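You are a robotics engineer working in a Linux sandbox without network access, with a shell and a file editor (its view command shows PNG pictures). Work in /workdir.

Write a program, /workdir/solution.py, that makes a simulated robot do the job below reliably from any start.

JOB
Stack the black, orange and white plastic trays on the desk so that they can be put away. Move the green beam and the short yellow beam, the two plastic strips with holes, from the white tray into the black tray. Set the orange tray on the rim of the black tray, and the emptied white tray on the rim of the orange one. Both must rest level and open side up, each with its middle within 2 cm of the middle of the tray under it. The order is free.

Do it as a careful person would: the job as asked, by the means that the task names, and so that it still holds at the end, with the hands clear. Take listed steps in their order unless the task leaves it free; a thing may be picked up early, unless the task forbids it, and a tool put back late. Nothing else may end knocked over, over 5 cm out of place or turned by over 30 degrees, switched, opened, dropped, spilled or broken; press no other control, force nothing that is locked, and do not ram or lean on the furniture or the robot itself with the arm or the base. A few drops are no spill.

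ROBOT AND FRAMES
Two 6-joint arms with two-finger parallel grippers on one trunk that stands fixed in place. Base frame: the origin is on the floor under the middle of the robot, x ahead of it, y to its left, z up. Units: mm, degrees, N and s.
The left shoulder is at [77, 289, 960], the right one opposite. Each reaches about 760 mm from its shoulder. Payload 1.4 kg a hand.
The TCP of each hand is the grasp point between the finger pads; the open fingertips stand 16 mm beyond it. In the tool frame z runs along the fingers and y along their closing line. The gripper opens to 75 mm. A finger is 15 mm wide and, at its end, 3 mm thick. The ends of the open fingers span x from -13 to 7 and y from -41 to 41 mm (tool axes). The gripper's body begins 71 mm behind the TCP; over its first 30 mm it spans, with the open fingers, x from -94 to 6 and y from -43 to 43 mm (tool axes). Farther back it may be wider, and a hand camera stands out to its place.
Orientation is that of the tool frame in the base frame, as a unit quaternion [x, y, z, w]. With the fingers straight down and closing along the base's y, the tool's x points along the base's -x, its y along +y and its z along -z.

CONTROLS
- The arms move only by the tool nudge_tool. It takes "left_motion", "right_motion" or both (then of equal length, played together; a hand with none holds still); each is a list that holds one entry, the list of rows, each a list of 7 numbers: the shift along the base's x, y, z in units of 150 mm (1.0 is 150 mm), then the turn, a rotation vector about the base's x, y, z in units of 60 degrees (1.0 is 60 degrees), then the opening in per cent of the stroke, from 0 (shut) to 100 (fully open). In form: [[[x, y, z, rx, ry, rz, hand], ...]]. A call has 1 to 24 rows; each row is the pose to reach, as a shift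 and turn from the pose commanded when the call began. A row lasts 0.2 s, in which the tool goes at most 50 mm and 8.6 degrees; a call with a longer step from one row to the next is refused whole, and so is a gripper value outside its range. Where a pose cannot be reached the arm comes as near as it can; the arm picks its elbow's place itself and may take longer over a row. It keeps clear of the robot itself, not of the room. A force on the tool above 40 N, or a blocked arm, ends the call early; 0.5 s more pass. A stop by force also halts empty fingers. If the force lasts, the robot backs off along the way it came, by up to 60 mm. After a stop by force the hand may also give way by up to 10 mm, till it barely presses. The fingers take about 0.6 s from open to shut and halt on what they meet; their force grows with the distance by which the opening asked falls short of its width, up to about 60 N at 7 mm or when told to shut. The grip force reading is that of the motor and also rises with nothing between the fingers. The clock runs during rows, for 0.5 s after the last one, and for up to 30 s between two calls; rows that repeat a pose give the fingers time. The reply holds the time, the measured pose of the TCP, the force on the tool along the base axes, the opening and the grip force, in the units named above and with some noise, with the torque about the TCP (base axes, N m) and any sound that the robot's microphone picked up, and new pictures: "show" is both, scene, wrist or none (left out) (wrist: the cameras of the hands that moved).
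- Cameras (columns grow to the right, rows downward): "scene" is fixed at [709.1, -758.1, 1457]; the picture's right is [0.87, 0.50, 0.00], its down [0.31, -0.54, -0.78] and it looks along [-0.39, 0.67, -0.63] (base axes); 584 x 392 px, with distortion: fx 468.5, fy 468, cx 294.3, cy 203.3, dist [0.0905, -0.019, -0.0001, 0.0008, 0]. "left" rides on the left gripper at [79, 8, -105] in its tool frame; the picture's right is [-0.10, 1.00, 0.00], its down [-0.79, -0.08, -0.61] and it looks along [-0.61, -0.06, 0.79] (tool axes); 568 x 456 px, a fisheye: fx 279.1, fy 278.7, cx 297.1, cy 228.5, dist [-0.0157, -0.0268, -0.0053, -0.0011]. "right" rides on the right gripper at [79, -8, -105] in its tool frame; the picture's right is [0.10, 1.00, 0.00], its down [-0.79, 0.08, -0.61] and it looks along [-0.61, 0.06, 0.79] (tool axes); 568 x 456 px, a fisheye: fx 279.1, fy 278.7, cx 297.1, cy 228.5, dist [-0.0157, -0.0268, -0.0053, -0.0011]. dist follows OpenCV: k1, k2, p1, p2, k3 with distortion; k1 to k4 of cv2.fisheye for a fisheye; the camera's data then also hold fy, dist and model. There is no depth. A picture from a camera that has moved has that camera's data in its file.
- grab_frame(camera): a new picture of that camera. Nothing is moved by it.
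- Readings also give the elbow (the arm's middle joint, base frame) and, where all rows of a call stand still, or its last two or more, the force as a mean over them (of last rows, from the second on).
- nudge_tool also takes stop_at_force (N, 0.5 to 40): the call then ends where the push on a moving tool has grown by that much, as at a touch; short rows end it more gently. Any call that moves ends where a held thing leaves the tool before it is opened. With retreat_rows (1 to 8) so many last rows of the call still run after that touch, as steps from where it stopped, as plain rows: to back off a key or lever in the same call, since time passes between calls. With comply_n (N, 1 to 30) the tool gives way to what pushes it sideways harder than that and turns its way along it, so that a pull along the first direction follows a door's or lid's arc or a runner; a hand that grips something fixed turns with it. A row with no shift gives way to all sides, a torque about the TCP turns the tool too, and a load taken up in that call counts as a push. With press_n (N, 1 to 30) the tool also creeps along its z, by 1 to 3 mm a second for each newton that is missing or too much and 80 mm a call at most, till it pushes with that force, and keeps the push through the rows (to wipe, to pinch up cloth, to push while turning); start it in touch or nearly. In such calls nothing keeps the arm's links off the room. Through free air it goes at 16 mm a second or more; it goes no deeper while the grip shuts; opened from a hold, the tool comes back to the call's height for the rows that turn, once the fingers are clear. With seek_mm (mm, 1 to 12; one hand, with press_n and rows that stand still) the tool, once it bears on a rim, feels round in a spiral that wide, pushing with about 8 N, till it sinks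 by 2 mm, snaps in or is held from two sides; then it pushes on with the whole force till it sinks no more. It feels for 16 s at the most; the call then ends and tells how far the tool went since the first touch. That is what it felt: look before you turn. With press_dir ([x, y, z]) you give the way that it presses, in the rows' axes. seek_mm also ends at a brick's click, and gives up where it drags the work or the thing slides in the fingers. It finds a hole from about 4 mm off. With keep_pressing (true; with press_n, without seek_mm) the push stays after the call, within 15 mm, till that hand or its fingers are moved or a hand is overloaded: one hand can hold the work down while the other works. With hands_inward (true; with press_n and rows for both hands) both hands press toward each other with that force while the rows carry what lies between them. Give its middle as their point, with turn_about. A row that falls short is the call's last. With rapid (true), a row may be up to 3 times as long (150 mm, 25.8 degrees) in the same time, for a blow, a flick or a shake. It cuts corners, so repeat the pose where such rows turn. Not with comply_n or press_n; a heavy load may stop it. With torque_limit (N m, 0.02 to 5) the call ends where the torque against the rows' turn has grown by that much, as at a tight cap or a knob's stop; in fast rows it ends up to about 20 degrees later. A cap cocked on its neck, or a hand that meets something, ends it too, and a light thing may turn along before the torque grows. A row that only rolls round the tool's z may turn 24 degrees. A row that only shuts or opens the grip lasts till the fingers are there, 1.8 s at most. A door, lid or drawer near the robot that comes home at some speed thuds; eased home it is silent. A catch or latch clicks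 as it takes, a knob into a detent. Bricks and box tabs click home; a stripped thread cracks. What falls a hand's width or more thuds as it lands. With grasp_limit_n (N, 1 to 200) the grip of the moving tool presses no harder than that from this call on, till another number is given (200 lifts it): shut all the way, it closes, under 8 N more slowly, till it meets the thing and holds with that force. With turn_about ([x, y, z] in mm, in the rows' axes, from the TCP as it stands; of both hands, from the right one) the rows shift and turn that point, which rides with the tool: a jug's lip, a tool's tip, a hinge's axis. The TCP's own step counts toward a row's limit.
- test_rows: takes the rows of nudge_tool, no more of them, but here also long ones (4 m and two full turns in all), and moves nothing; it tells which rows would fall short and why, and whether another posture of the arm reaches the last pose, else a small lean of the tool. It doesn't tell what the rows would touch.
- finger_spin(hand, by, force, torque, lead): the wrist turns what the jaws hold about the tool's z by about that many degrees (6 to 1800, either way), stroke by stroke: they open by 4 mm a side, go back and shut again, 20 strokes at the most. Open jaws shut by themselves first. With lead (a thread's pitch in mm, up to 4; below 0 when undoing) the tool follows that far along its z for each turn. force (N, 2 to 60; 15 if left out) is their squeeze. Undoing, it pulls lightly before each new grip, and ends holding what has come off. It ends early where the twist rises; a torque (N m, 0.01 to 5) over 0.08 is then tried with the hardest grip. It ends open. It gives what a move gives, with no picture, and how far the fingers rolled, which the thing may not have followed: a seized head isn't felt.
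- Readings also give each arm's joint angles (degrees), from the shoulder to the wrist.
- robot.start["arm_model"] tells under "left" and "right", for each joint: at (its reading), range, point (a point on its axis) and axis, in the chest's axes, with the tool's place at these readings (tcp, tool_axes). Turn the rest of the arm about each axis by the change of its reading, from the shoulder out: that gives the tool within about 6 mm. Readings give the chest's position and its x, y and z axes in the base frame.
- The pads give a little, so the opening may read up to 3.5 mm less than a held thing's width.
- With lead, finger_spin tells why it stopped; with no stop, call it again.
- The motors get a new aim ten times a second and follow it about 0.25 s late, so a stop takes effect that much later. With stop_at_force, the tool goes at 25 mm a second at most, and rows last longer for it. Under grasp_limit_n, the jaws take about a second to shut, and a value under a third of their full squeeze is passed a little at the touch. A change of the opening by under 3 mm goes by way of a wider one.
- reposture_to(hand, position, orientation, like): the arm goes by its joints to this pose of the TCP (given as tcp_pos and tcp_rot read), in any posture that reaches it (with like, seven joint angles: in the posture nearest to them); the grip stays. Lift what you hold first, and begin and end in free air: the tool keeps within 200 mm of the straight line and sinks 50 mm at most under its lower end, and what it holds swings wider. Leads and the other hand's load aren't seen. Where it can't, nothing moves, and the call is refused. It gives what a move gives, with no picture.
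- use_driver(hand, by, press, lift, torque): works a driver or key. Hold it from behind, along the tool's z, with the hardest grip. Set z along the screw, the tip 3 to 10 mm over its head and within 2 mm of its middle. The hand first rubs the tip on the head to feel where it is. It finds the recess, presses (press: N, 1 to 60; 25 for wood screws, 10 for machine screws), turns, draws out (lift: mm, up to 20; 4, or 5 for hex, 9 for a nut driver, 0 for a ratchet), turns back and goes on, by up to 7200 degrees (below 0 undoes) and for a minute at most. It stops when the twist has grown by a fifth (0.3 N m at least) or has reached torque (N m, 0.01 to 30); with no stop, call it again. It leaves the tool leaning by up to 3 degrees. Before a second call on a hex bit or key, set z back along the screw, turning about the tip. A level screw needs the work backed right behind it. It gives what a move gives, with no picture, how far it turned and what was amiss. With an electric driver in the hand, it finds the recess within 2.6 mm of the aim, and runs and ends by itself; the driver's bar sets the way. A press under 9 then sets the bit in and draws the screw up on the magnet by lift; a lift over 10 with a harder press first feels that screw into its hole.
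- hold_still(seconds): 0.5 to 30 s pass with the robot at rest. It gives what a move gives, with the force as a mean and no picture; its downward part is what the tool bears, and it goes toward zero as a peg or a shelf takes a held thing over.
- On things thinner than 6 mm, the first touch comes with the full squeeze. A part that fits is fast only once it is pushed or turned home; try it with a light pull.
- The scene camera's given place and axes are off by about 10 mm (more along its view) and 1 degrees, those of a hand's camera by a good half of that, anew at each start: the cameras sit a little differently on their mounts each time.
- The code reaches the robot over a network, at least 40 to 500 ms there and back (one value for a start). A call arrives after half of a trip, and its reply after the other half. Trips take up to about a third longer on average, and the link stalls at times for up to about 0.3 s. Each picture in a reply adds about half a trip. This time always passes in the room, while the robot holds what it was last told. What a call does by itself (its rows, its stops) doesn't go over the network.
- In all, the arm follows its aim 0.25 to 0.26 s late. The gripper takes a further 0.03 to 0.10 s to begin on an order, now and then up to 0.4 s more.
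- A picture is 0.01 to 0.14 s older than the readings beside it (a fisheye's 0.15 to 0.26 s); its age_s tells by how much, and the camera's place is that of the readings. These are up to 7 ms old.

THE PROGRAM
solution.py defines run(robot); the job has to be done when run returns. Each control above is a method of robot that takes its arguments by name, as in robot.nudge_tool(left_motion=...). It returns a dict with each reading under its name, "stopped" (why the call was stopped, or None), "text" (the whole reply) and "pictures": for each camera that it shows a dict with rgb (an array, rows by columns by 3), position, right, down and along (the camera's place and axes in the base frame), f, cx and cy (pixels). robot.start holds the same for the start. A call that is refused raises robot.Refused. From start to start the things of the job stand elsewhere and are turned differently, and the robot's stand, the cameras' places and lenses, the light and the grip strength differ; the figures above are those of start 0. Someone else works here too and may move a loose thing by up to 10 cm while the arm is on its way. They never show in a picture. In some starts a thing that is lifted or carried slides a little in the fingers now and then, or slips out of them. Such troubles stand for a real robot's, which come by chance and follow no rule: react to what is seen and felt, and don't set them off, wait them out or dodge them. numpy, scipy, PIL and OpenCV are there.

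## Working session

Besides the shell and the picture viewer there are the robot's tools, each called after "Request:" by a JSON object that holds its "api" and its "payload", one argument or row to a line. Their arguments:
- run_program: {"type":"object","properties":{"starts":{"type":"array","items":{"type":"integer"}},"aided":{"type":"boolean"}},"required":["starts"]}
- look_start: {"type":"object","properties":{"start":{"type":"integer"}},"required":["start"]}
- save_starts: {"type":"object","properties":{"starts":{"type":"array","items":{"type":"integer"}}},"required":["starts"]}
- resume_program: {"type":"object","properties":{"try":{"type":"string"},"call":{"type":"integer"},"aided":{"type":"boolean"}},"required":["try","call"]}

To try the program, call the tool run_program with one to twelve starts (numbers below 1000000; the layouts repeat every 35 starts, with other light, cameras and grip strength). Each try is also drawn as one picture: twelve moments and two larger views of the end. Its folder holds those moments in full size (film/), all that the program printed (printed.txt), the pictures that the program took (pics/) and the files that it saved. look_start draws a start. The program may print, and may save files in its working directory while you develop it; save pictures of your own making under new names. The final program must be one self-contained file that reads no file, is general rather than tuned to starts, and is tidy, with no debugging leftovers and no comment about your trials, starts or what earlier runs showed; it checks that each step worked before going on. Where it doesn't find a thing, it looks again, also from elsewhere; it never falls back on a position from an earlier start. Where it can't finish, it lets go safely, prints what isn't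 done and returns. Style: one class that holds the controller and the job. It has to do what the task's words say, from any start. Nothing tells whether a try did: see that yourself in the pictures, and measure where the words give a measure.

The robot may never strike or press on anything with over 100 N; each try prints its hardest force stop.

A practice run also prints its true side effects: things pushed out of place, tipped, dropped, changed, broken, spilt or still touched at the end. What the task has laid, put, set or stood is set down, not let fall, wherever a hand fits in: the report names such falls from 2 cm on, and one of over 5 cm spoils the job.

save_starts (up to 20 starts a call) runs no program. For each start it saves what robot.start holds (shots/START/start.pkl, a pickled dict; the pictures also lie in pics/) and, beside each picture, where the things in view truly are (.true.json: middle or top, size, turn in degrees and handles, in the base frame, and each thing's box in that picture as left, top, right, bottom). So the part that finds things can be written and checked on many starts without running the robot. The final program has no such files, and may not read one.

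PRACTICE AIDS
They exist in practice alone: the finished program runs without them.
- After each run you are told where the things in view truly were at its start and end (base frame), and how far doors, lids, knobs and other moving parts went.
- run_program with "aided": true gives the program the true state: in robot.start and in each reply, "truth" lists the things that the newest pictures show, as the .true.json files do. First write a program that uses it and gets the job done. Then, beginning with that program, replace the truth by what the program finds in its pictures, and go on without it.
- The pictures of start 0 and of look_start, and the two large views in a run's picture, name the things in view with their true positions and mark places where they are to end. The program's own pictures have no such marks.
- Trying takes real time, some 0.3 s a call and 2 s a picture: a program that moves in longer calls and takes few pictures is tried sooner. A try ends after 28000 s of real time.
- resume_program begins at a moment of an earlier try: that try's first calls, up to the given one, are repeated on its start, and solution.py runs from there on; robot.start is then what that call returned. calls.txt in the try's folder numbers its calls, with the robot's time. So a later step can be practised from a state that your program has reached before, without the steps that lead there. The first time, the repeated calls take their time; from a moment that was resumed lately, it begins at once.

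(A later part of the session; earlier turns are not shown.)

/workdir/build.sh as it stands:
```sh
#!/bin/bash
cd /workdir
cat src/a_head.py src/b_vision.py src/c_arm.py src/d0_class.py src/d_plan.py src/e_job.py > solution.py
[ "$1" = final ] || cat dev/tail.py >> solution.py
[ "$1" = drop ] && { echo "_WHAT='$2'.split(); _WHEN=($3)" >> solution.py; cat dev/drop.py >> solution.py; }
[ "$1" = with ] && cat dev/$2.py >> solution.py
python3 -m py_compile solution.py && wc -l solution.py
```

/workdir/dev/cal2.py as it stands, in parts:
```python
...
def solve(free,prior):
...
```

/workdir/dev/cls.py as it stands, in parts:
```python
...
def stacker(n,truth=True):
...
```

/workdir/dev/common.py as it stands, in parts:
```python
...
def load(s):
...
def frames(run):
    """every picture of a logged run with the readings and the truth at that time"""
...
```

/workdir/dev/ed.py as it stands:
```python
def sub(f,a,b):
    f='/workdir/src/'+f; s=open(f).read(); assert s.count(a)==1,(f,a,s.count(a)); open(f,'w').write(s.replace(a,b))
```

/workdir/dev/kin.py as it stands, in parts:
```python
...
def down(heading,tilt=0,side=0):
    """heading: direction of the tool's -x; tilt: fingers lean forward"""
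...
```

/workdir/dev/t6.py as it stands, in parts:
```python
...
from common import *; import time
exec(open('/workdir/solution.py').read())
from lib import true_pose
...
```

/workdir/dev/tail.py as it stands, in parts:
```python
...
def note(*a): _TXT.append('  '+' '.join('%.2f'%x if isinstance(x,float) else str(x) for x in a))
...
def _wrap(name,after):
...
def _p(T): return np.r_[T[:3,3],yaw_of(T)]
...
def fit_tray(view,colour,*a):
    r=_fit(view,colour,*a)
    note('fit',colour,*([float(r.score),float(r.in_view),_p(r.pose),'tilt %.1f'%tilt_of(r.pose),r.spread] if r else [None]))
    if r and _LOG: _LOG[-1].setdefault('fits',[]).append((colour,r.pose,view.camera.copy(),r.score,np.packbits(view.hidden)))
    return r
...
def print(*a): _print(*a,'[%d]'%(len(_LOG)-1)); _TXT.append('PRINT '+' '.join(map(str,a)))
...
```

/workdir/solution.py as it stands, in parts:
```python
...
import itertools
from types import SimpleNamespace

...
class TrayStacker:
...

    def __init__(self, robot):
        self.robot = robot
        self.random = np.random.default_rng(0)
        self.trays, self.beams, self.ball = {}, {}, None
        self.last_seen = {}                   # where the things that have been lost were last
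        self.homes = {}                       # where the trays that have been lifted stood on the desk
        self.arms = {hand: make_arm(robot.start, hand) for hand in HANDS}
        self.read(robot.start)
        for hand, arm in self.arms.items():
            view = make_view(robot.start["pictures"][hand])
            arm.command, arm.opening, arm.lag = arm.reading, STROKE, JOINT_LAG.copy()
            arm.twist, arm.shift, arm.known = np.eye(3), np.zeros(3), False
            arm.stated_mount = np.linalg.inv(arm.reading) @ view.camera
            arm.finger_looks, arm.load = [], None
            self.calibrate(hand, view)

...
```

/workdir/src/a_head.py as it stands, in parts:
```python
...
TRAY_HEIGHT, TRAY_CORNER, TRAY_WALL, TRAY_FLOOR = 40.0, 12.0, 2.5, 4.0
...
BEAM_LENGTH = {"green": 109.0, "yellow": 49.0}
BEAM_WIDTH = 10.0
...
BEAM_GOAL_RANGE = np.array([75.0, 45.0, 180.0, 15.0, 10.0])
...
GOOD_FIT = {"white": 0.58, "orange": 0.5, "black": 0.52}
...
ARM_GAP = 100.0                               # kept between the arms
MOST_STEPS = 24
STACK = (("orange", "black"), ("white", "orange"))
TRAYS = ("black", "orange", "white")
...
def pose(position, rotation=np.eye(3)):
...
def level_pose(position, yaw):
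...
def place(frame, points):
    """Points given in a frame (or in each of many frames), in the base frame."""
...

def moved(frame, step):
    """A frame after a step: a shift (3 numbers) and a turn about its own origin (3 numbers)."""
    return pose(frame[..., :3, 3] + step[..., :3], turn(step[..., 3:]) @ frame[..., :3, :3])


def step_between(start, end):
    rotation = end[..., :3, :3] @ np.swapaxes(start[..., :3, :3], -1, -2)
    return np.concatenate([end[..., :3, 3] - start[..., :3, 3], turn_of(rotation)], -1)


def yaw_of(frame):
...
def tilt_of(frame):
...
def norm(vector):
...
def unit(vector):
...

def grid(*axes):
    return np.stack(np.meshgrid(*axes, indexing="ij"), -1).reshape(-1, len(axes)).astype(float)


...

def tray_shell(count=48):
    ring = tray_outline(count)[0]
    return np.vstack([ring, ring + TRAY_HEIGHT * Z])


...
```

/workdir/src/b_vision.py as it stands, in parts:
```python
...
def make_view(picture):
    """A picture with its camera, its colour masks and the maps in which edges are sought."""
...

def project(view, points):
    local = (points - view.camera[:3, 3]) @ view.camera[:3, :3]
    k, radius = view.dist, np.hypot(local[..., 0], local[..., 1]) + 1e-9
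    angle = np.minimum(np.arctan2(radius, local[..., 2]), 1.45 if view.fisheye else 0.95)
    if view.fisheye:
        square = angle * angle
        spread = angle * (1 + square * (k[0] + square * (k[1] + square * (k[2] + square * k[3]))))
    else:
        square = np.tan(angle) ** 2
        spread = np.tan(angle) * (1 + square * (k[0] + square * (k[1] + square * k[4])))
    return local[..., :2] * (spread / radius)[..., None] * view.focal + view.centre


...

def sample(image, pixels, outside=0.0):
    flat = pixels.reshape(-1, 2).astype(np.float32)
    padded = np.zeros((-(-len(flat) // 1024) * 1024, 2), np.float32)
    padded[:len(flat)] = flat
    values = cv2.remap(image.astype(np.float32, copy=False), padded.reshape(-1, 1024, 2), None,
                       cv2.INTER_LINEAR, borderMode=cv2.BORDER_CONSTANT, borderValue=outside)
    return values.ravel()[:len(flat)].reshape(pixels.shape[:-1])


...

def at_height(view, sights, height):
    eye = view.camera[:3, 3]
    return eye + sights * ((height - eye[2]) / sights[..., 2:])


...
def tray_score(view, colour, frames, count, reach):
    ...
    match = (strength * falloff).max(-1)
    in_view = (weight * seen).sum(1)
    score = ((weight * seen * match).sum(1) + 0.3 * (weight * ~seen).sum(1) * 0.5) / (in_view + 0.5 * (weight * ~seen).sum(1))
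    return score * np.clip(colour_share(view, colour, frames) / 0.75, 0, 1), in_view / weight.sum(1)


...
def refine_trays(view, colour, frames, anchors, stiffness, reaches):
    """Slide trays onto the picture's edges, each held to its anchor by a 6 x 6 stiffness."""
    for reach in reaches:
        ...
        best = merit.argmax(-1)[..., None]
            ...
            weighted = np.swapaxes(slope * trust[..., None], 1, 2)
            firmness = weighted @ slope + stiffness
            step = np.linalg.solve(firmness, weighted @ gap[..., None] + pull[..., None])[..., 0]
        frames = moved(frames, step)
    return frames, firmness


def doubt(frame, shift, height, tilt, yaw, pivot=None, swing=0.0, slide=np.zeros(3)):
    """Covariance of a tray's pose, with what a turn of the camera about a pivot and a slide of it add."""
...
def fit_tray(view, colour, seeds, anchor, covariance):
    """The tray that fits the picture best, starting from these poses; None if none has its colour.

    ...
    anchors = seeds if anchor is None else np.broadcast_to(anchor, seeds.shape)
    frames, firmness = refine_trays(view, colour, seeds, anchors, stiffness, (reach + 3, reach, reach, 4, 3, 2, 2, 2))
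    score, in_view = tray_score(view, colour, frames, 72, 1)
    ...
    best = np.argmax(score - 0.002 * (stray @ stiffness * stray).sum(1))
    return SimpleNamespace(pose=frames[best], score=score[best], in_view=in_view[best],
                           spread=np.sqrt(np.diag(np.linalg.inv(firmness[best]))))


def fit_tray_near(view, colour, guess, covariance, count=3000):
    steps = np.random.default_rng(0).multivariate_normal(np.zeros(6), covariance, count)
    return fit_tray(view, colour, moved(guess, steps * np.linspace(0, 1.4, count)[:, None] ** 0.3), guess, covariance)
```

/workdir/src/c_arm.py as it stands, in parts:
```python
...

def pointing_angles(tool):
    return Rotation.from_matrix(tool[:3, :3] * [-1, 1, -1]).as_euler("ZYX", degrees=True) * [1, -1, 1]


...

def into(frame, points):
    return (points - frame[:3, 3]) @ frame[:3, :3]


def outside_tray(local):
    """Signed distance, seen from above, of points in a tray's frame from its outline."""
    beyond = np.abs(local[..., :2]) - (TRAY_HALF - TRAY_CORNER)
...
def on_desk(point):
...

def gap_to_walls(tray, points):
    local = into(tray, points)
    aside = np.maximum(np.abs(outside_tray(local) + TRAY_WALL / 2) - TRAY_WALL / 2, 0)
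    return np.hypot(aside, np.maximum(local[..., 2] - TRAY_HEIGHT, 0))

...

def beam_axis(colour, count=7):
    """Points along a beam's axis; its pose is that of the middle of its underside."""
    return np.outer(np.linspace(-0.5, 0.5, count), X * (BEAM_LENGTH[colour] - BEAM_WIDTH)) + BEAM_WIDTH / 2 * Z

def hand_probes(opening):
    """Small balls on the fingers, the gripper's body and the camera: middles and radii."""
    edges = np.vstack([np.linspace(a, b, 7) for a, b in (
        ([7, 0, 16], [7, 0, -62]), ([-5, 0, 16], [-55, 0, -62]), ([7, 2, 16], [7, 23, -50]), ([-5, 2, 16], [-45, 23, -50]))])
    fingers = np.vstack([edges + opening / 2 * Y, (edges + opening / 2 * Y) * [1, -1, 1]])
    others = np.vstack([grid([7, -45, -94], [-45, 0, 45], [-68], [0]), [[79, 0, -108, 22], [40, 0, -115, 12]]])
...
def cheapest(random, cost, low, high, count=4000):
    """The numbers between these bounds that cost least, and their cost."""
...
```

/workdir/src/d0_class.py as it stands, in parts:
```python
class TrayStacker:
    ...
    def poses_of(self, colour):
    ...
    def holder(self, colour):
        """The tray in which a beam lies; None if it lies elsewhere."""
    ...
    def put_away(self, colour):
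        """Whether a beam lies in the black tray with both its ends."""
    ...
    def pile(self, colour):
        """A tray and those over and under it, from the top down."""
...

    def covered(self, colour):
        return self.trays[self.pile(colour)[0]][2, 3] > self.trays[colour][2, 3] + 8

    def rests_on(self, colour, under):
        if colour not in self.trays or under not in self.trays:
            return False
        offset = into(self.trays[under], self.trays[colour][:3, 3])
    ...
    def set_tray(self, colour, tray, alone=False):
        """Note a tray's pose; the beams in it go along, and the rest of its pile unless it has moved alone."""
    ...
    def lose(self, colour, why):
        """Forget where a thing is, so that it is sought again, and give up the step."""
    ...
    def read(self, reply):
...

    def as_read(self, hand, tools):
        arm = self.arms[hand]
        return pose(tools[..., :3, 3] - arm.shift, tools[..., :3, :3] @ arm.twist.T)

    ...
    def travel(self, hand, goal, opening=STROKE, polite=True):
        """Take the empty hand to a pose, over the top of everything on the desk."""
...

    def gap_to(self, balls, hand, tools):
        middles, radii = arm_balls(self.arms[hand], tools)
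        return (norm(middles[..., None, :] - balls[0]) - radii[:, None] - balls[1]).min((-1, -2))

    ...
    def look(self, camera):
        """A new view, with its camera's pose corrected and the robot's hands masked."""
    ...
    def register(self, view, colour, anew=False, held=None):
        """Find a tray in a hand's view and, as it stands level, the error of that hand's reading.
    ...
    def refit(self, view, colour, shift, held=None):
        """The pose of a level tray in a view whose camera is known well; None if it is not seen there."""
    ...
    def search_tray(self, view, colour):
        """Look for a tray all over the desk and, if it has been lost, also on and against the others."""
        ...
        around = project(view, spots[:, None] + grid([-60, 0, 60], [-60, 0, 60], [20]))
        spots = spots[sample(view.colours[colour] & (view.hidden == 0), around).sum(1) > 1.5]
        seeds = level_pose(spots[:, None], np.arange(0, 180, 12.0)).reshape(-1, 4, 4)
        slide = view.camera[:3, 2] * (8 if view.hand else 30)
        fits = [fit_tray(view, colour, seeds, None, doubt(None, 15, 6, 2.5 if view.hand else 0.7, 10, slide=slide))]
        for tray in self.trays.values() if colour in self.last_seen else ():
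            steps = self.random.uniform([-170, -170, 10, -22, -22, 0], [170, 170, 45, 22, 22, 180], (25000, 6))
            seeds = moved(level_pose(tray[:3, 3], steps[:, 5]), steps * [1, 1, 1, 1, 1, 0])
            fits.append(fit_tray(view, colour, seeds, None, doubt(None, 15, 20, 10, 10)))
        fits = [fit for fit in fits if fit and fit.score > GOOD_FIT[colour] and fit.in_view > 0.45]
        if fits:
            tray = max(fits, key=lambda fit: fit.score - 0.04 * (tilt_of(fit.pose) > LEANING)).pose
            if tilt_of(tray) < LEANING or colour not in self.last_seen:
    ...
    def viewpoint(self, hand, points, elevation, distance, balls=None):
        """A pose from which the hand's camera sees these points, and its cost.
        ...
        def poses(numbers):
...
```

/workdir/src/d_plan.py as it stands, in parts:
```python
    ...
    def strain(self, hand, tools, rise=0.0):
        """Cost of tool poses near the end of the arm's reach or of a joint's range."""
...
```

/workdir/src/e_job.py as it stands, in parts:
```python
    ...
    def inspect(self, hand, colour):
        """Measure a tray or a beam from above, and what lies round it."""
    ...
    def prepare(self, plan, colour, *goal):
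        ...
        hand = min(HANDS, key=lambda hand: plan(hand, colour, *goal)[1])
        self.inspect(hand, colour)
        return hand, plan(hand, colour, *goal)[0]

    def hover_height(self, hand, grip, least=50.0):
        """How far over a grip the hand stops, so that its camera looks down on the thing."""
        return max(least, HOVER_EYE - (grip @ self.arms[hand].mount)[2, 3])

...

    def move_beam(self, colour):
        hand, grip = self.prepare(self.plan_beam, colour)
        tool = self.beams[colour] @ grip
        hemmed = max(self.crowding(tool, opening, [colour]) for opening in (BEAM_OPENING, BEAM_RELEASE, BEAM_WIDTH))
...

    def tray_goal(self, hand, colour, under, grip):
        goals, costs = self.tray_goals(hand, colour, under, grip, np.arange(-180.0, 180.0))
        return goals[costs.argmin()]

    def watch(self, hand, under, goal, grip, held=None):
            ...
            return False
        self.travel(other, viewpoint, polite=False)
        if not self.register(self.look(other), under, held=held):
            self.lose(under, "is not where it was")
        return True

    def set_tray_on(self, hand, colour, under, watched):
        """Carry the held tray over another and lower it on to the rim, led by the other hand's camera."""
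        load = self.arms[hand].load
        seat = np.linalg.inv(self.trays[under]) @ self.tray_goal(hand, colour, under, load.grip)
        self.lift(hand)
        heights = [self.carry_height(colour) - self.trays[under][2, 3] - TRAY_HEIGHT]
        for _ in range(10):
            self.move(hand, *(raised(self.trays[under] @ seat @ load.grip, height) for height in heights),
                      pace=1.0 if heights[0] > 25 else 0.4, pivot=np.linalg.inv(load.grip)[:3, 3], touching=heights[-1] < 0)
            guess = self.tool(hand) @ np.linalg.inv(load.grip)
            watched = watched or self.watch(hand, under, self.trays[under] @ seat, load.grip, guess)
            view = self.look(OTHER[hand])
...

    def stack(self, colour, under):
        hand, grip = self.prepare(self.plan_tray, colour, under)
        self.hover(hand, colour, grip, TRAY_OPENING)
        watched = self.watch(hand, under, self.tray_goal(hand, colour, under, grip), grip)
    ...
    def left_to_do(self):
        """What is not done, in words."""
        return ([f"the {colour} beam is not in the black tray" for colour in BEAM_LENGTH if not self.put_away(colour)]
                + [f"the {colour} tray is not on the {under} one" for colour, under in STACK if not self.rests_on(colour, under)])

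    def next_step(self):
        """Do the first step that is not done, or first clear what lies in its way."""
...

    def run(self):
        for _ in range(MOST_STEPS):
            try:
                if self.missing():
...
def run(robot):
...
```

```bash
cd /workdir/dev && rm -rf src_v4 && cp -r ../src src_v4 && cat > e1.py <<'EOF'
from ed import sub
sub('d0_class.py','''        spots = spots[sample(view.colours[colour] & (view.hidden == 0), around).sum(1) > 1.5]
        seeds = level_pose(spots[:, None], np.arange(0, 180, 12.0)).reshape(-1, 4, 4)
        slide = view.camera[:3, 2] * (8 if view.hand else 30)
        fits = [fit_tray(view, colour, seeds, None, doubt(None, 15, 6, 2.5 if view.hand else 0.7, 10, slide=slide))]
        for tray in self.trays.values() if colour in self.last_seen else ():
            steps = self.random.uniform([-170, -170, 10, -22, -22, 0], [170, 170, 45, 22, 22, 180], (25000, 6))
            seeds = moved(level_pose(tray[:3, 3], steps[:, 5]), steps * [1, 1, 1, 1, 1, 0])
            fits.append(fit_tray(view, colour, seeds, None, doubt(None, 15, 20, 10, 10)))
        fits = [fit for fit in fits if fit and fit.score > GOOD_FIT[colour] and fit.in_view > 0.45]
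''','''        spots = spots[sample(view.colours[colour] & (view.hidden == 0), around).sum(1) > 1.5]
        tilt, slide = (2.5, 8) if view.hand else (0.7, 30)
        level = doubt(None, 15, 6, tilt, 10, slide=slide * view.camera[:3, 2])
        trials = [(level_seeds(spots), level)]
        for tray in self.trays.values() if colour in self.last_seen else ():
            trials.append((level_seeds(tray[:3, 3] + grid(*[np.arange(-72, 73, 12)] * 2, [TRAY_HEIGHT])), level))
            trials.append((leaning_seeds(tray), doubt(None, 15, 20, 10, 10)))
        fits = [fit_tray(view, colour, seeds[seen_from_above(view, seeds)], None, doubts) for seeds, doubts in trials]
        fits = [fit for fit in fits if fit and fit.score > GOOD_FIT[colour] and fit.in_view > 0.45
                and seen_from_above(view, fit.pose) and on_desk(fit.pose[:3, 3])]
''')
sub('b_vision.py','''def fit_tray_near(''','''def level_seeds(spots):
    """Poses of a level tray at these places, turned every way."""
    return level_pose(spots[:, None], np.arange(0, 180, 12.0)).reshape(-1, 4, 4)


def leaning_seeds(tray):
    """Poses of a tray that leans on this one or has slid into it."""
    steps = np.random.default_rng(0).uniform([-170, -170, 10, -22, -22, 0], [170, 170, 45, 22, 22, 180], (25000, 6))
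    return moved(level_pose(tray[:3, 3], steps[:, 5]), steps * [1, 1, 1, 1, 1, 0])


def seen_from_above(view, frames):
    """Whether the camera looks into trays at these poses: seen edge-on, a tray fits any straight line."""
    return (unit(view.camera[:3, 3] - frames[..., :3, 3]) * frames[..., :3, 2]).sum(-1) > 0.35


def fit_tray_near(''')
sub('e_job.py','''        self.inspect(hand, colour)
        return hand, plan(hand, colour, *goal)[0]
''','''        self.inspect(hand, colour)
        grip = plan(hand, colour, *goal)[0]
        if self.strain(hand, self.poses_of(colour)[colour] @ grip) > OUT_OF_REACH:
            self.lose(colour, f"is out of the {hand} arm's reach")
        return hand, grip
''')
sub('a_head.py','''MOST_STEPS = 24
''','''OUT_OF_REACH = 80.0                           # the strain of a pose that an arm cannot take
MOST_STEPS = 24
''')
sub('e_job.py','''        self.travel(other, viewpoint, polite=False)
        if not self.register(self.look(other), under, held=held):
            self.lose(under, "is not where it was")
        return True
''','''        self.travel(other, viewpoint, polite=False)
        view = self.look(other)
        if not self.register(view, under, held=held):
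            self.lose(under, "is not where it was")
        self.check_seat(view, under, held)
        return True

    def check_seat(self, view, colour, held=None):
        """Measure the tray on which this one belongs; give up the step if it does not sit well on it any more."""
        under = dict(STACK).get(colour)
        tray = self.refit(view, under, 6, held) if under else None
        if tray is not None:
            self.set_tray(under, tray, alone=True)
            if not self.rests_on(colour, under):
                raise RuntimeError(f"the {colour} tray has shifted on the {under} one")
''')
EOF
python3 e1.py && cat t12.py && cat > t18.py <<'EOF'
from cls import *
import pickle
S,d,T=stacker(6)
log=pickle.load(open('/workdir/runs/020_start6/log.pkl','rb'))
for i in (92,94,98,103,110):
    r=log[i]; (c,p),=r['pictures'].items(); v=make_view(p); v.hand=c
    f=r['fits'][0]; v.camera=f[2]
    f=[f for f in r['fits'] if f[0]=='white']
    if f: v.hidden=np.unpackbits(f[0][4])[:v.hidden.size].reshape(v.hidden.shape)
    S.trays={'black':level_pose([575.1,22,740],166.9),'orange':level_pose([574.9,20.9,780],86.)}; S.last_seen={'white':0}
    t=time.time(); S.search_tray(v,'white'); w=S.trays.get('white')
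    print(i,None if w is None else (w[:3,3],yaw_of(w),tilt_of(w)),time.time()-t)
EOF
python3 t18.py
```

```text
"""scene detection on the saved starts"""
from cls import *
import cls
bad=[];E={c:[] for c in (*TRAYS,*BEAM_LENGTH)};ball=0
for n in range(35):
    S,d,T=stacker(n,False); v=make_view(d['pictures']['scene']); v.hand=None
    for h,arm in S.arms.items():
        for part in hand_parts(arm.width): v.hidden=v.hidden|cover(v,place(S.tool(h),part),6)
    S.find_ball(v); ball+=S.ball is not None
    for c in S.missing(): (S.search_tray if c in TRAYS else S.find_beam)(v,c)
    if S.missing(): bad.append((n,S.missing()))
    for c in E:
        if c in S.poses_of(c) and c in T:
            P=S.poses_of(c)[c]; t=true_pose(T[c]); E[c].append((norm(P[:2,3]-t[:2,3]),abs(yaw_near(P,t)-yaw_of(t)),n))
print(bad,ball)
for c,e in E.items(): e=np.array(e); print(c,len(e),e[:,:2].mean(0),e[:,:2].max(0),e[e[:,0].argmax(),2])
92 None 6.620014905929565
94 None 4.3748579025268555
98 (array([570.,   8., 820.]), np.float64(161.53965732248827), np.float64(0.0)) 5.594828367233276Traceback (most recent call last):
  File "/workdir/dev/t18.py", line 7, in <module>
    f=r['fits'][0]; v.camera=f[2]
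      ~^^^^^^^^
KeyError: 'fits'
```

```bash
cd /workdir/dev && python3 - <<'EOF'
import glob,re
out=[]
for f in sorted(glob.glob('/workdir/runs/01[0-3]_*/trace.txt')+glob.glob('/workdir/runs/009_*/trace.txt')):
    L=open(f).read().split('\n')
    for i,l in enumerate(L):
        if l.startswith('  plan ') and not L[i-1].startswith('  plan ') and not L[i+1].startswith('  plan '):
            out.append((float(l.split()[-1]),f[14:26],l.split()[1:3]))
print(sorted(out)[-12:],len(out))
EOF
cd /workdir && ./build.sh drop "white" "0.6,1.0"
```

```text
[(5.66, '010_start22/', ['right', 'green']), (5.74, '012_start22/', ['right', 'green']), (5.9, '009_start7/t', ['right', 'yellow']), (6.43, '010_start3/t', ['right', 'green']), (6.44, '009_start7/t', ['right', 'green']), (7.64, '010_start12/', ['right', 'green']), (7.84, '012_start22/', ['right', 'yellow']), (8.2, '009_start12/', ['right', 'green']), (9.04, '011_start12/', ['right', 'green']), (10.61, '011_start31/', ['right', 'yellow']), (11.66, '010_start31/', ['right', 'green']), (13.32, '011_start31/', ['right', 'green'])] 105
1481 solution.py
```

Request:
{"api": "run_program", "payload": {
  "starts": [6,1],
  "aided": true
}}

```text
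start 6: the program ran to its end; ended at 244 s after 77 calls; force stops 0; side effects: none; picture: runs/021_start6/film.png
truly, at the start (base frame, mm): eleven-hole beam middle [550.0, -230.0, 749.0], turned -90.0 degrees; lost parts tray top [576.0, 15.0, 743.0], turned 167.0 degrees; five-hole beam middle [505.0, -230.0, 749.0], turned -90.0 degrees; axles tray middle [594.0, 226.0, 760.0], turned -90.0 degrees; lost parts tray middle [576.0, 15.0, 760.0], turned 167.0 degrees; long beams tray middle [530.0, -230.0, 760.0], turned -90.0 degrees; main keyboard first control key middle [437.0, -519.0, 757.0], slid to -0.0 (shut 0.0, open 4.0); main keyboard first system key middle [443.0, -542.0, 757.0], slid to -0.0 (shut 0.0, open 4.0); main keyboard first alt key middle [450.0, -565.0, 757.0], slid to -0.0 (shut 0.0, open 4.0); main keyboard first shift key middle [458.0, -523.0, 757.0], slid to -0.0 (shut 0.0, open 4.0); main keyboard letter z key middle [466.0, -553.0, 757.0], slid to -0.0 (shut 0.0, open 4.0); main keyboard letter x key middle [471.0, -571.0, 757.0], slid to -0.0 (shut 0.0, open 4.0); main keyboard caps lock key middle [475.0, -513.0, 757.0], slid to -0.0 (shut 0.0, open 4.0); main keyboard letter a key middle [482.0, -539.0, 757.0], slid to -0.0 (shut 0.0, open 4.0); main keyboard letter c key middle [477.0, -590.0, 757.0], slid to -0.0 (shut 0.0, open 4.0); main keyboard letter s key middle [487.0, -557.0, 757.0], slid to -0.0 (shut 0.0, open 4.0)
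truly, at the end (base frame, mm): eleven-hole beam middle [543.0, 21.0, 749.0], turned -150.0 degrees; axles tray middle [577.0, 15.0, 800.0], turned -86.0 degrees; lost parts tray middle [576.0, 15.0, 760.0], turned 167.0 degrees; long beams tray middle [581.0, 14.0, 840.0], turned -8.0 degrees; main keyboard first control key middle [437.0, -519.0, 757.0], slid to -0.0 (shut 0.0, open 4.0); main keyboard first shift key middle [458.0, -523.0, 757.0], slid to -0.0 (shut 0.0, open 4.0); main keyboard caps lock key middle [475.0, -513.0, 757.0], slid to -0.0 (shut 0.0, open 4.0); main keyboard first system key middle [443.0, -542.0, 757.0], slid to -0.0 (shut 0.0, open 4.0); main keyboard tab key middle [492.0, -506.0, 757.0], slid to -0.0 (shut 0.0, open 4.0); main keyboard grave key middle [509.0, -496.0, 757.0], slid to -0.0 (shut 0.0, open 4.0); red ball middle [570.0, -418.0, 766.0], turned -90.0 degrees; main keyboard letter a key middle [482.0, -539.0, 757.0], slid to -0.0 (shut 0.0, open 4.0); main keyboard letter z key middle [466.0, -553.0, 757.0], slid to -0.0 (shut 0.0, open 4.0); main keyboard escape key middle [535.0, -489.0, 757.0], slid to -0.0 (shut 0.0, open 4.0); main keyboard letter q key middle [499.0, -529.0, 757.0], slid to -0.0 (shut 0.0, open 4.0); main keyboard digit one key middle [514.0, -514.0, 757.0], slid to -0.0 (shut 0.0, open 4.0)
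truly, parts that move: main keyboard first control key slides from 0 (shut) to 4 (open) mm: -0 at the start, -0 to -0 on the way, -0 at the end; main keyboard first system key slides from 0 (shut) to 4 (open) mm: -0 at the start, -0 to -0 on the way, -0 at the end; main keyboard first alt key slides from 0 (shut) to 4 (open) mm: -0 at the start, -0 to -0 on the way, -0 at the end; main keyboard first shift key slides from 0 (shut) to 4 (open) mm: -0 at the start, -0 to -0 on the way, -0 at the end; main keyboard letter z key slides from 0 (shut) to 4 (open) mm: -0 at the start, -0 to -0 on the way, -0 at the end; main keyboard letter x key slides from 0 (shut) to 4 (open) mm: -0 at the start, -0 to -0 on the way, -0 at the end; main keyboard caps lock key slides from 0 (shut) to 4 (open) mm: -0 at the start, -0 to -0 on the way, -0 at the end; main keyboard letter a key slides from 0 (shut) to 4 (open) mm: -0 at the start, -0 to -0 on the way, -0 at the end
done [77]

start 1: the program ran to its end; ended at 347 s after 104 calls; force stops 0; side effects: none; picture: runs/021_start1/film.png
truly, at the start (base frame, mm): eleven-hole beam middle [550.0, -230.0, 749.0], turned -90.0 degrees; lost parts tray top [531.0, 82.0, 743.0], turned 168.0 degrees; five-hole beam middle [505.0, -230.0, 749.0], turned -90.0 degrees; axles tray middle [574.0, 322.0, 760.0], turned -90.0 degrees; lost parts tray middle [531.0, 82.0, 760.0], turned 168.0 degrees; long beams tray middle [530.0, -230.0, 760.0], turned -90.0 degrees; main keyboard first control key middle [437.0, -519.0, 757.0], slid to -0.0 (shut 0.0, open 4.0); main keyboard first system key middle [443.0, -542.0, 757.0], slid to -0.0 (shut 0.0, open 4.0); main keyboard first shift key middle [458.0,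 -523.0, 757.0], slid to -0.0 (shut 0.0, open 4.0); main keyboard first alt key middle [450.0, -565.0, 757.0], slid to -0.0 (shut 0.0, open 4.0); main keyboard letter z key middle [466.0, -553.0, 757.0], slid to -0.0 (shut 0.0, open 4.0); main keyboard caps lock key middle [475.0, -513.0, 757.0], slid to -0.0 (shut 0.0, open 4.0); main keyboard letter a key middle [482.0, -539.0, 757.0], slid to -0.0 (shut 0.0, open 4.0); main keyboard letter x key middle [471.0, -571.0, 757.0], slid to -0.0 (shut 0.0, open 4.0); main keyboard tab key middle [492.0, -506.0, 757.0], slid to -0.0 (shut 0.0, open 4.0); main keyboard letter s key middle [487.0, -557.0, 757.0], slid to -0.0 (shut 0.0, open 4.0)
truly, at the end (base frame, mm): axles tray middle [527.0, 86.0, 800.0], turned -103.0 degrees; lost parts tray middle [527.0, 85.0, 760.0], turned 168.0 degrees; long beams tray middle [532.0, 87.0, 840.0], turned -13.0 degrees; main keyboard first control key middle [437.0, -519.0, 757.0], slid to -0.0 (shut 0.0, open 4.0); main keyboard first shift key middle [458.0, -523.0, 757.0], slid to -0.0 (shut 0.0, open 4.0); main keyboard caps lock key middle [475.0, -513.0, 757.0], slid to -0.0 (shut 0.0, open 4.0); main keyboard tab key middle [492.0, -506.0, 757.0], slid to -0.0 (shut 0.0, open 4.0); main keyboard first system key middle [443.0, -542.0, 757.0], slid to -0.0 (shut 0.0, open 4.0); main keyboard grave key middle [509.0, -496.0, 757.0], slid to -0.0 (shut 0.0, open 4.0); red ball middle [570.0, -418.0, 766.0], turned -90.0 degrees; main keyboard letter a key middle [482.0, -539.0, 757.0], slid to -0.0 (shut 0.0, open 4.0); main keyboard escape key middle [535.0, -489.0, 757.0], slid to -0.0 (shut 0.0, open 4.0); main keyboard letter z key middle [466.0, -553.0, 757.0], slid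 to -0.0 (shut 0.0, open 4.0); main keyboard letter q key middle [499.0, -529.0, 757.0], slid to -0.0 (shut 0.0, open 4.0); main keyboard digit one key middle [514.0, -514.0, 757.0], slid to -0.0 (shut 0.0, open 4.0); main keyboard first alt key middle [450.0, -565.0, 757.0], slid to -0.0 (shut 0.0, open 4.0)
truly, parts that move: main keyboard first control key slides from 0 (shut) to 4 (open) mm: -0 at the start, -0 to -0 on the way, -0 at the end; main keyboard first system key slides from 0 (shut) to 4 (open) mm: -0 at the start, -0 to -0 on the way, -0 at the end; main keyboard first shift key slides from 0 (shut) to 4 (open) mm: -0 at the start, -0 to -0 on the way, -0 at the end; main keyboard first alt key slides from 0 (shut) to 4 (open) mm: -0 at the start, -0 to -0 on the way, -0 at the end; main keyboard letter z key slides from 0 (shut) to 4 (open) mm: -0 at the start, -0 to -0 on the way, -0 at the end; main keyboard caps lock key slides from 0 (shut) to 4 (open) mm: -0 at the start, -0 to -0 on the way, -0 at the end; main keyboard letter a key slides from 0 (shut) to 4 (open) mm: -0 at the start, -0 to -0 on the way, -0 at the end; main keyboard letter x key slides from 0 (shut) to 4 (open) mm: -0 at the start, -0 to -0 on the way, -0 at the end
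the white tray has slipped out of the fingers [74]
done [104]
```

```bash
cd /workdir && ./build.sh final && awk 'length>120{print FILENAME": "FNR": "length": "$0}' src/*.py; grep -n "note(" src/*.py; cat > dev/lint.py <<'EOF'
import ast,collections,builtins
src=open('/workdir/solution.py').read(); t=ast.parse(src)
used=collections.Counter(n.id for n in ast.walk(t) if isinstance(n,ast.Name) and isinstance(n.ctx,ast.Load))
attr=collections.Counter(n.attr for n in ast.walk(t) if isinstance(n,ast.Attribute) and isinstance(n.ctx,ast.Load))
glob=set(dir(builtins))
for n in t.body:
    if isinstance(n,(ast.FunctionDef,ast.ClassDef)): names=[n.name]
    elif isinstance(n,ast.Assign): names=[x.id for a in n.targets for x in ast.walk(a) if isinstance(x,ast.Name)]
    elif isinstance(n,(ast.Import,ast.ImportFrom)): names=[a.asname or a.name for a in n.names]
    else: names=[]
    glob|=set(names)
    for x in names:
        if not used[x] and x!='run': print('unused global',x)
funcs=[n for n in t.body if isinstance(n,ast.FunctionDef)]+[m for n in t.body if isinstance(n,ast.ClassDef) for m in n.body if isinstance(m,ast.FunctionDef)]
calls=[n for n in ast.walk(t) if isinstance(n,ast.Call)]
for f in funcs:
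    meth=f.args.args and f.args.args[0].arg=='self'
    if meth and not attr[f.name] and f.name!='__init__': print('unused method',f.name)
    st={n.id for n in ast.walk(f) if isinstance(n,ast.Name) and isinstance(n.ctx,ast.Store)}|{n.arg for n in ast.walk(f) if isinstance(n,ast.arg)}|{n.name for n in ast.walk(f) if isinstance(n,(ast.FunctionDef,ast.ExceptHandler)) and n is not f}
    ld={n.id for n in ast.walk(f) if isinstance(n,ast.Name) and isinstance(n.ctx,ast.Load)}
    for x in st-ld-{'_','self',None}: print('unused local',f.name,x)
    for x in ld-st-glob: print('undefined',f.name,x)
    for x in (st&glob)-{'_'}: print('shadows',f.name,x)
    args=[a.arg for a in f.args.args][bool(meth):]; opt=args[len(args)-len(f.args.defaults):]+[a.arg for a in f.args.kwonlyargs]
    mine=[c for c in calls if (isinstance(c.func,ast.Name) and c.func.id==f.name) or (isinstance(c.func,ast.Attribute) and c.func.attr==f.name)]
    for o in opt:
        if not any(o in [k.arg for k in c.keywords] or (o in args and (len(c.args)>args.index(o) or any(isinstance(a,ast.Starred) for a in c.args))) for c in mine): print('option never given',f.name,o)
stored={n.attr for n in ast.walk(t) if isinstance(n,ast.Attribute) and isinstance(n.ctx,ast.Store)}|{k.arg for c in calls if getattr(c.func,'id','')=='SimpleNamespace' for k in c.keywords}
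print('attrs never read',[a for a in stored if a and not attr[a]])
print('no docstring',[f.name for f in funcs if not ast.get_docstring(f)])
EOF
python3 dev/lint.py
```

```text
1409 solution.py
src/b_vision.py: 140: 122:     line = pixels[:, :, None] + (bleed[..., None] + np.arange(-reach - 2, reach + 3))[..., None] * unit(shift)[:, :, None]
src/b_vision.py: 159: 126:     score = ((weight * seen * match).sum(1) + 0.3 * (weight * ~seen).sum(1) * 0.5) / (in_view + 0.5 * (weight * ~seen).sum(1))
src/c_arm.py: 115: 125:         ([7, 0, 16], [7, 0, -62]), ([-5, 0, 16], [-55, 0, -62]), ([7, 2, 16], [7, 23, -50]), ([-5, 2, 16], [-45, 23, -50]))])
src/d_plan.py: 83: 124:                 room = np.minimum(room, norm(axis[..., None, :] - place(beam, beam_axis(other))).min((-1, -2)) - BEAM_WIDTH)
src/d_plan.py: 97: 127:         numbers, total = cheapest(self.random, cost, [0, 0, -16, 0, *-BEAM_GOAL_RANGE], [2, 42, 16, 1, *BEAM_GOAL_RANGE], 8000)
src/e_job.py: 127: 127:         arm.load = SimpleNamespace(colour=colour, grip=grip, least_width=least, former=poses.pop(colour), taken_at=arm.reading)
src/e_job.py: 262: 124:                       pace=1.0 if heights[0] > 25 else 0.4, pivot=np.linalg.inv(load.grip)[:3, 3], touching=heights[-1] < 0)
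src/e_job.py: 320: 130:                 + [f"the {colour} tray is not on the {under} one" for colour, under in STACK if not self.rests_on(colour, under)])
src/e_job.py: 326: 123:             in_the_way = [self.pile(tray)[0] for tray in ("black", self.holder(beams[0]) or "black") if self.covered(tray)]
src/e_job.py: 329: 124:         in_the_way = [self.pile(tray)[0] for tray in (colour, under) if self.covered(tray) and self.pile(tray)[0] != colour]
src/e_job.py:214:        note("hemmed", float(hemmed))
src/e_job.py:234:        note("viewpoint", viewpoint[:3, 3], float(cost))
src/e_job.py:276:            note("held", fit.score, gap, step_between(goal, held))
src/e_job.py:301:        note("seat", into(self.trays[under], tray[:3, 3]) @ self.trays[under][:3, :3].T)
option never given fit_tray_near count
option never given beam_axis count
undefined move_beam note
undefined watch note
undefined set_tray_on note
undefined stack note
attrs never read ['spread']
no docstring ['name_of', 'pose', 'level_pose', 'step_between', 'yaw_of', 'tilt_of', 'norm', 'unit', 'grid', 'tray_shell', 'project', 'sample', 'at_height', 'fit_tray_near', 'pointing_angles', 'raised', 'into', 'on_desk', 'gap_to_walls', 'run', '__init__', 'poses_of', 'nearest_trays', 'covered', 'rests_on', 'read', 'as_read', 'set_opening', 'gap_to', 'missing', 'move_beam', 'tray_goal', 'stack', 'run']
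```

```bash
cd /workdir/dev && cat > e2.py <<'EOF'
from ed import sub
V,A,C,P,J,H='b_vision.py','c_arm.py','d0_class.py','d_plan.py','e_job.py','a_head.py'
sub(V,'''    line = pixels[:, :, None] + (bleed[..., None] + np.arange(-reach - 2, reach + 3))[..., None] * unit(shift)[:, :, None]
''','''    offsets = bleed[..., None] + np.arange(-reach - 2, reach + 3)
    line = pixels[:, :, None] + offsets[..., None] * unit(shift)[:, :, None]
''')
sub(V,'''    in_view = (weight * seen).sum(1)
    score = ((weight * seen * match).sum(1) + 0.3 * (weight * ~seen).sum(1) * 0.5) / (in_view + 0.5 * (weight * ~seen).sum(1))
''','''    in_view, unseen = (weight * seen).sum(1), (weight * ~seen).sum(1)
    score = ((weight * seen * match).sum(1) + 0.15 * unseen) / (in_view + 0.5 * unseen)
''')
sub(V,'''            firmness = weighted @ slope + stiffness
            step = np.linalg.solve(firmness, weighted @ gap[..., None] + pull[..., None])[..., 0]
        frames = moved(frames, step)
    return frames, firmness
''','''            step = np.linalg.solve(weighted @ slope + stiffness, weighted @ gap[..., None] + pull[..., None])[..., 0]
        frames = moved(frames, step)
    return frames
''')
sub(V,"    frames, firmness = refine_trays(","    frames = refine_trays(")
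sub(V,'''in_view=in_view[best],
                           spread=np.sqrt(np.diag(np.linalg.inv(firmness[best]))))''','in_view=in_view[best])')
sub(V,'''def fit_tray_near(view, colour, guess, covariance, count=3000):
    steps = np.random.default_rng(0).multivariate_normal(np.zeros(6), covariance, count)
    return fit_tray(view, colour, moved(guess, steps * np.linspace(0, 1.4, count)[:, None] ** 0.3), guess, covariance)
''','''def fit_tray_near(view, colour, guess, covariance):
    """The tray that fits the picture best within the doubt about a guess."""
    steps = np.random.default_rng(0).multivariate_normal(np.zeros(6), covariance, 3000)
    seeds = moved(guess, steps * np.linspace(0, 1.4, len(steps))[:, None] ** 0.3)
    return fit_tray(view, colour, seeds, guess, covariance)
''')
sub(V,'''def project(view, points):
''','''def project(view, points):
    """The pixels at which the camera sees these points."""
''')
sub(V,'''def sample(image, pixels, outside=0.0):
''','''def sample(image, pixels, outside=0.0):
    """An image's values at any array of pixels, interpolated."""
''')
sub(V,'''def at_height(view, sights, height):
''','''def at_height(view, sights, height):
    """Where these lines of sight reach a height."""
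''')
sub(H,'''def step_between(start, end):
''','''def step_between(start, end):
    """The step that takes one frame to another."""
''')
sub(H,'''def grid(*axes):
''','''def grid(*axes):
    """All combinations of these coordinates, one in each row."""
''')
sub(H,'''def tray_shell(count=48):
''','''def tray_shell(count=48):
    """Points round a tray's foot and rim."""
''')
sub(A,'''def into(frame, points):
    return (points - frame[:3, 3]) @ frame[:3, :3]


''','')
sub(H,'''def moved(frame, step):''','''def into(frame, points):
    """Points of the base frame, in another frame."""
    return (points - frame[:3, 3]) @ frame[:3, :3]


def moved(frame, step):''')
sub(A,'''def pointing_angles(tool):
''','''def pointing_angles(tool):
    """A tool's heading, lean and lean to the side."""
''')
sub(A,'''def gap_to_walls(tray, points):
''','''def gap_to_walls(tray, points):
    """The distance of points from a tray's walls."""
''')
sub(A,'def beam_axis(colour, count=7):','def beam_axis(colour):')
sub(A,'np.linspace(-0.5, 0.5, count), X','np.linspace(-0.5, 0.5, 7), X')
sub(A,'''    edges = np.vstack([np.linspace(a, b, 7) for a, b in (
        ([7, 0, 16], [7, 0, -62]), ([-5, 0, 16], [-55, 0, -62]), ([7, 2, 16], [7, 23, -50]), ([-5, 2, 16], [-45, 23, -50]))])
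''','''    tips = [[7, 0, 16], [-5, 0, 16], [7, 2, 16], [-5, 2, 16]]
    roots = [[7, 0, -62], [-55, 0, -62], [7, 23, -50], [-45, 23, -50]]
    edges = np.linspace(tips, roots, 7).reshape(-1, 3)
''')
sub(P,'''                room = np.minimum(room, norm(axis[..., None, :] - place(beam, beam_axis(other))).min((-1, -2)) - BEAM_WIDTH)
''','''                apart = norm(axis[..., None, :] - place(beam, beam_axis(other))).min((-1, -2))
                room = np.minimum(room, apart - BEAM_WIDTH)
''')
sub(P,'''        numbers, total = cheapest(self.random, cost, [0, 0, -16, 0, *-BEAM_GOAL_RANGE], [2, 42, 16, 1, *BEAM_GOAL_RANGE], 8000)
''','''        low, high = [0, 0, -16, 0, *-BEAM_GOAL_RANGE], [2, 42, 16, 1, *BEAM_GOAL_RANGE]
        numbers, total = cheapest(self.random, cost, low, high, 8000)
''')
sub(J,'''least_width=least, former=poses.pop(colour), taken_at=arm.reading)
''','''least_width=least,
                                   former=poses.pop(colour), taken_at=arm.reading)
''')
sub(J,'''                      pace=1.0 if heights[0] > 25 else 0.4, pivot=np.linalg.inv(load.grip)[:3, 3], touching=heights[-1] < 0)
''','''                      pace=1.0 if heights[0] > 25 else 0.4, pivot=np.linalg.inv(load.grip)[:3, 3],
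                      touching=heights[-1] < 0)
''')
sub(J,'''        return ([f"the {colour} beam is not in the black tray" for colour in BEAM_LENGTH if not self.put_away(colour)]
                + [f"the {colour} tray is not on the {under} one" for colour, under in STACK if not self.rests_on(colour, under)])
''','''        return ([f"the {colour} beam is not in the black tray" for colour in BEAM_LENGTH if not self.put_away(colour)]
                + [f"the {colour} tray is not on the {under} one" for colour, under in STACK
                   if not self.rests_on(colour, under)])
''')
sub(J,'''            in_the_way = [self.pile(tray)[0] for tray in ("black", self.holder(beams[0]) or "black") if self.covered(tray)]
''','''            needed = "black", self.holder(beams[0]) or "black"
            in_the_way = [self.pile(tray)[0] for tray in needed if self.covered(tray)]
''')
sub(J,'''        in_the_way = [self.pile(tray)[0] for tray in (colour, under) if self.covered(tray) and self.pile(tray)[0] != colour]
''','''        in_the_way = [self.pile(tray)[0] for tray in (colour, under)
                      if self.covered(tray) and self.pile(tray)[0] != colour]
''')
sub(J,'''        note("hemmed", float(hemmed))
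''','')
sub(J,'''        note("viewpoint", viewpoint[:3, 3], float(cost))
''','')
sub(J,'''            note("held", fit.score, gap, step_between(goal, held))
''','')
sub(J,'''        note("seat", into(self.trays[under], tray[:3, 3]) @ self.trays[under][:3, :3].T)
''','')
sub(J,'''    def move_beam(self, colour):
''','''    def move_beam(self, colour):
        """Lay a beam in the black tray and look where it lies; one that the fingers cannot get round is freed first."""
''')
sub(J,'''    def tray_goal(self, hand, colour, under, grip):
''','''    def tray_goal(self, hand, colour, under, grip):
        """The best pose in which a tray that is held with this grip can be set down."""
''')
sub(J,'''    def stack(self, colour, under):
''','''    def stack(self, colour, under):
        """Set a tray on the rim of another, and measure both once the hand is clear."""
''')
sub(J,'''    def run(self):
''','''    def run(self):
        """Do step after step till nothing is left or no way is seen; then clear the hands and report."""
''')
sub(C,'''    def covered(self, colour):
''','''    def covered(self, colour):
        """Whether another tray lies on this one."""
''')
sub(C,'''    def rests_on(self, colour, under):
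''','''    def rests_on(self, colour, under):
        """Whether a tray stands level and centred on the rim of another."""
''')
sub(C,'''    def as_read(self, hand, tools):
''','''    def as_read(self, hand, tools):
        """What the hand would read at these true poses."""
''')
sub(C,'''    def gap_to(self, balls, hand, tools):
''','''    def gap_to(self, balls, hand, tools):
        """The distance of an arm at these poses from some balls."""
''')
s=open('tail.py').read().replace(",r.spread]","]")
s+='''_wrap('viewpoint',lambda s,r,*a: note('viewpoint',r[0][:3,3],float(r[1])))
_wrap('set_tray',lambda s,r,c,t,**k: note('set',c,_p(s.trays[c]),k))
'''
open('tail.py','w').write(s)
EOF
python3 e2.py && cd .. && ./build.sh final && awk 'length>120{print FILENAME": "FNR": "length": "$0}' src/*.py; python3 dev/lint.py; grep -n -B3 -A3 "^    # -----" solution.py | grep -c . ; cat -s solution.py | wc -l; ./build.sh
```

```text
1431 solution.py
attrs never read []
no docstring ['name_of', 'pose', 'level_pose', 'yaw_of', 'tilt_of', 'norm', 'unit', 'raised', 'on_desk', 'run', '__init__', 'poses_of', 'nearest_trays', 'read', 'set_opening', 'missing']
71
1376
1483 solution.py
```

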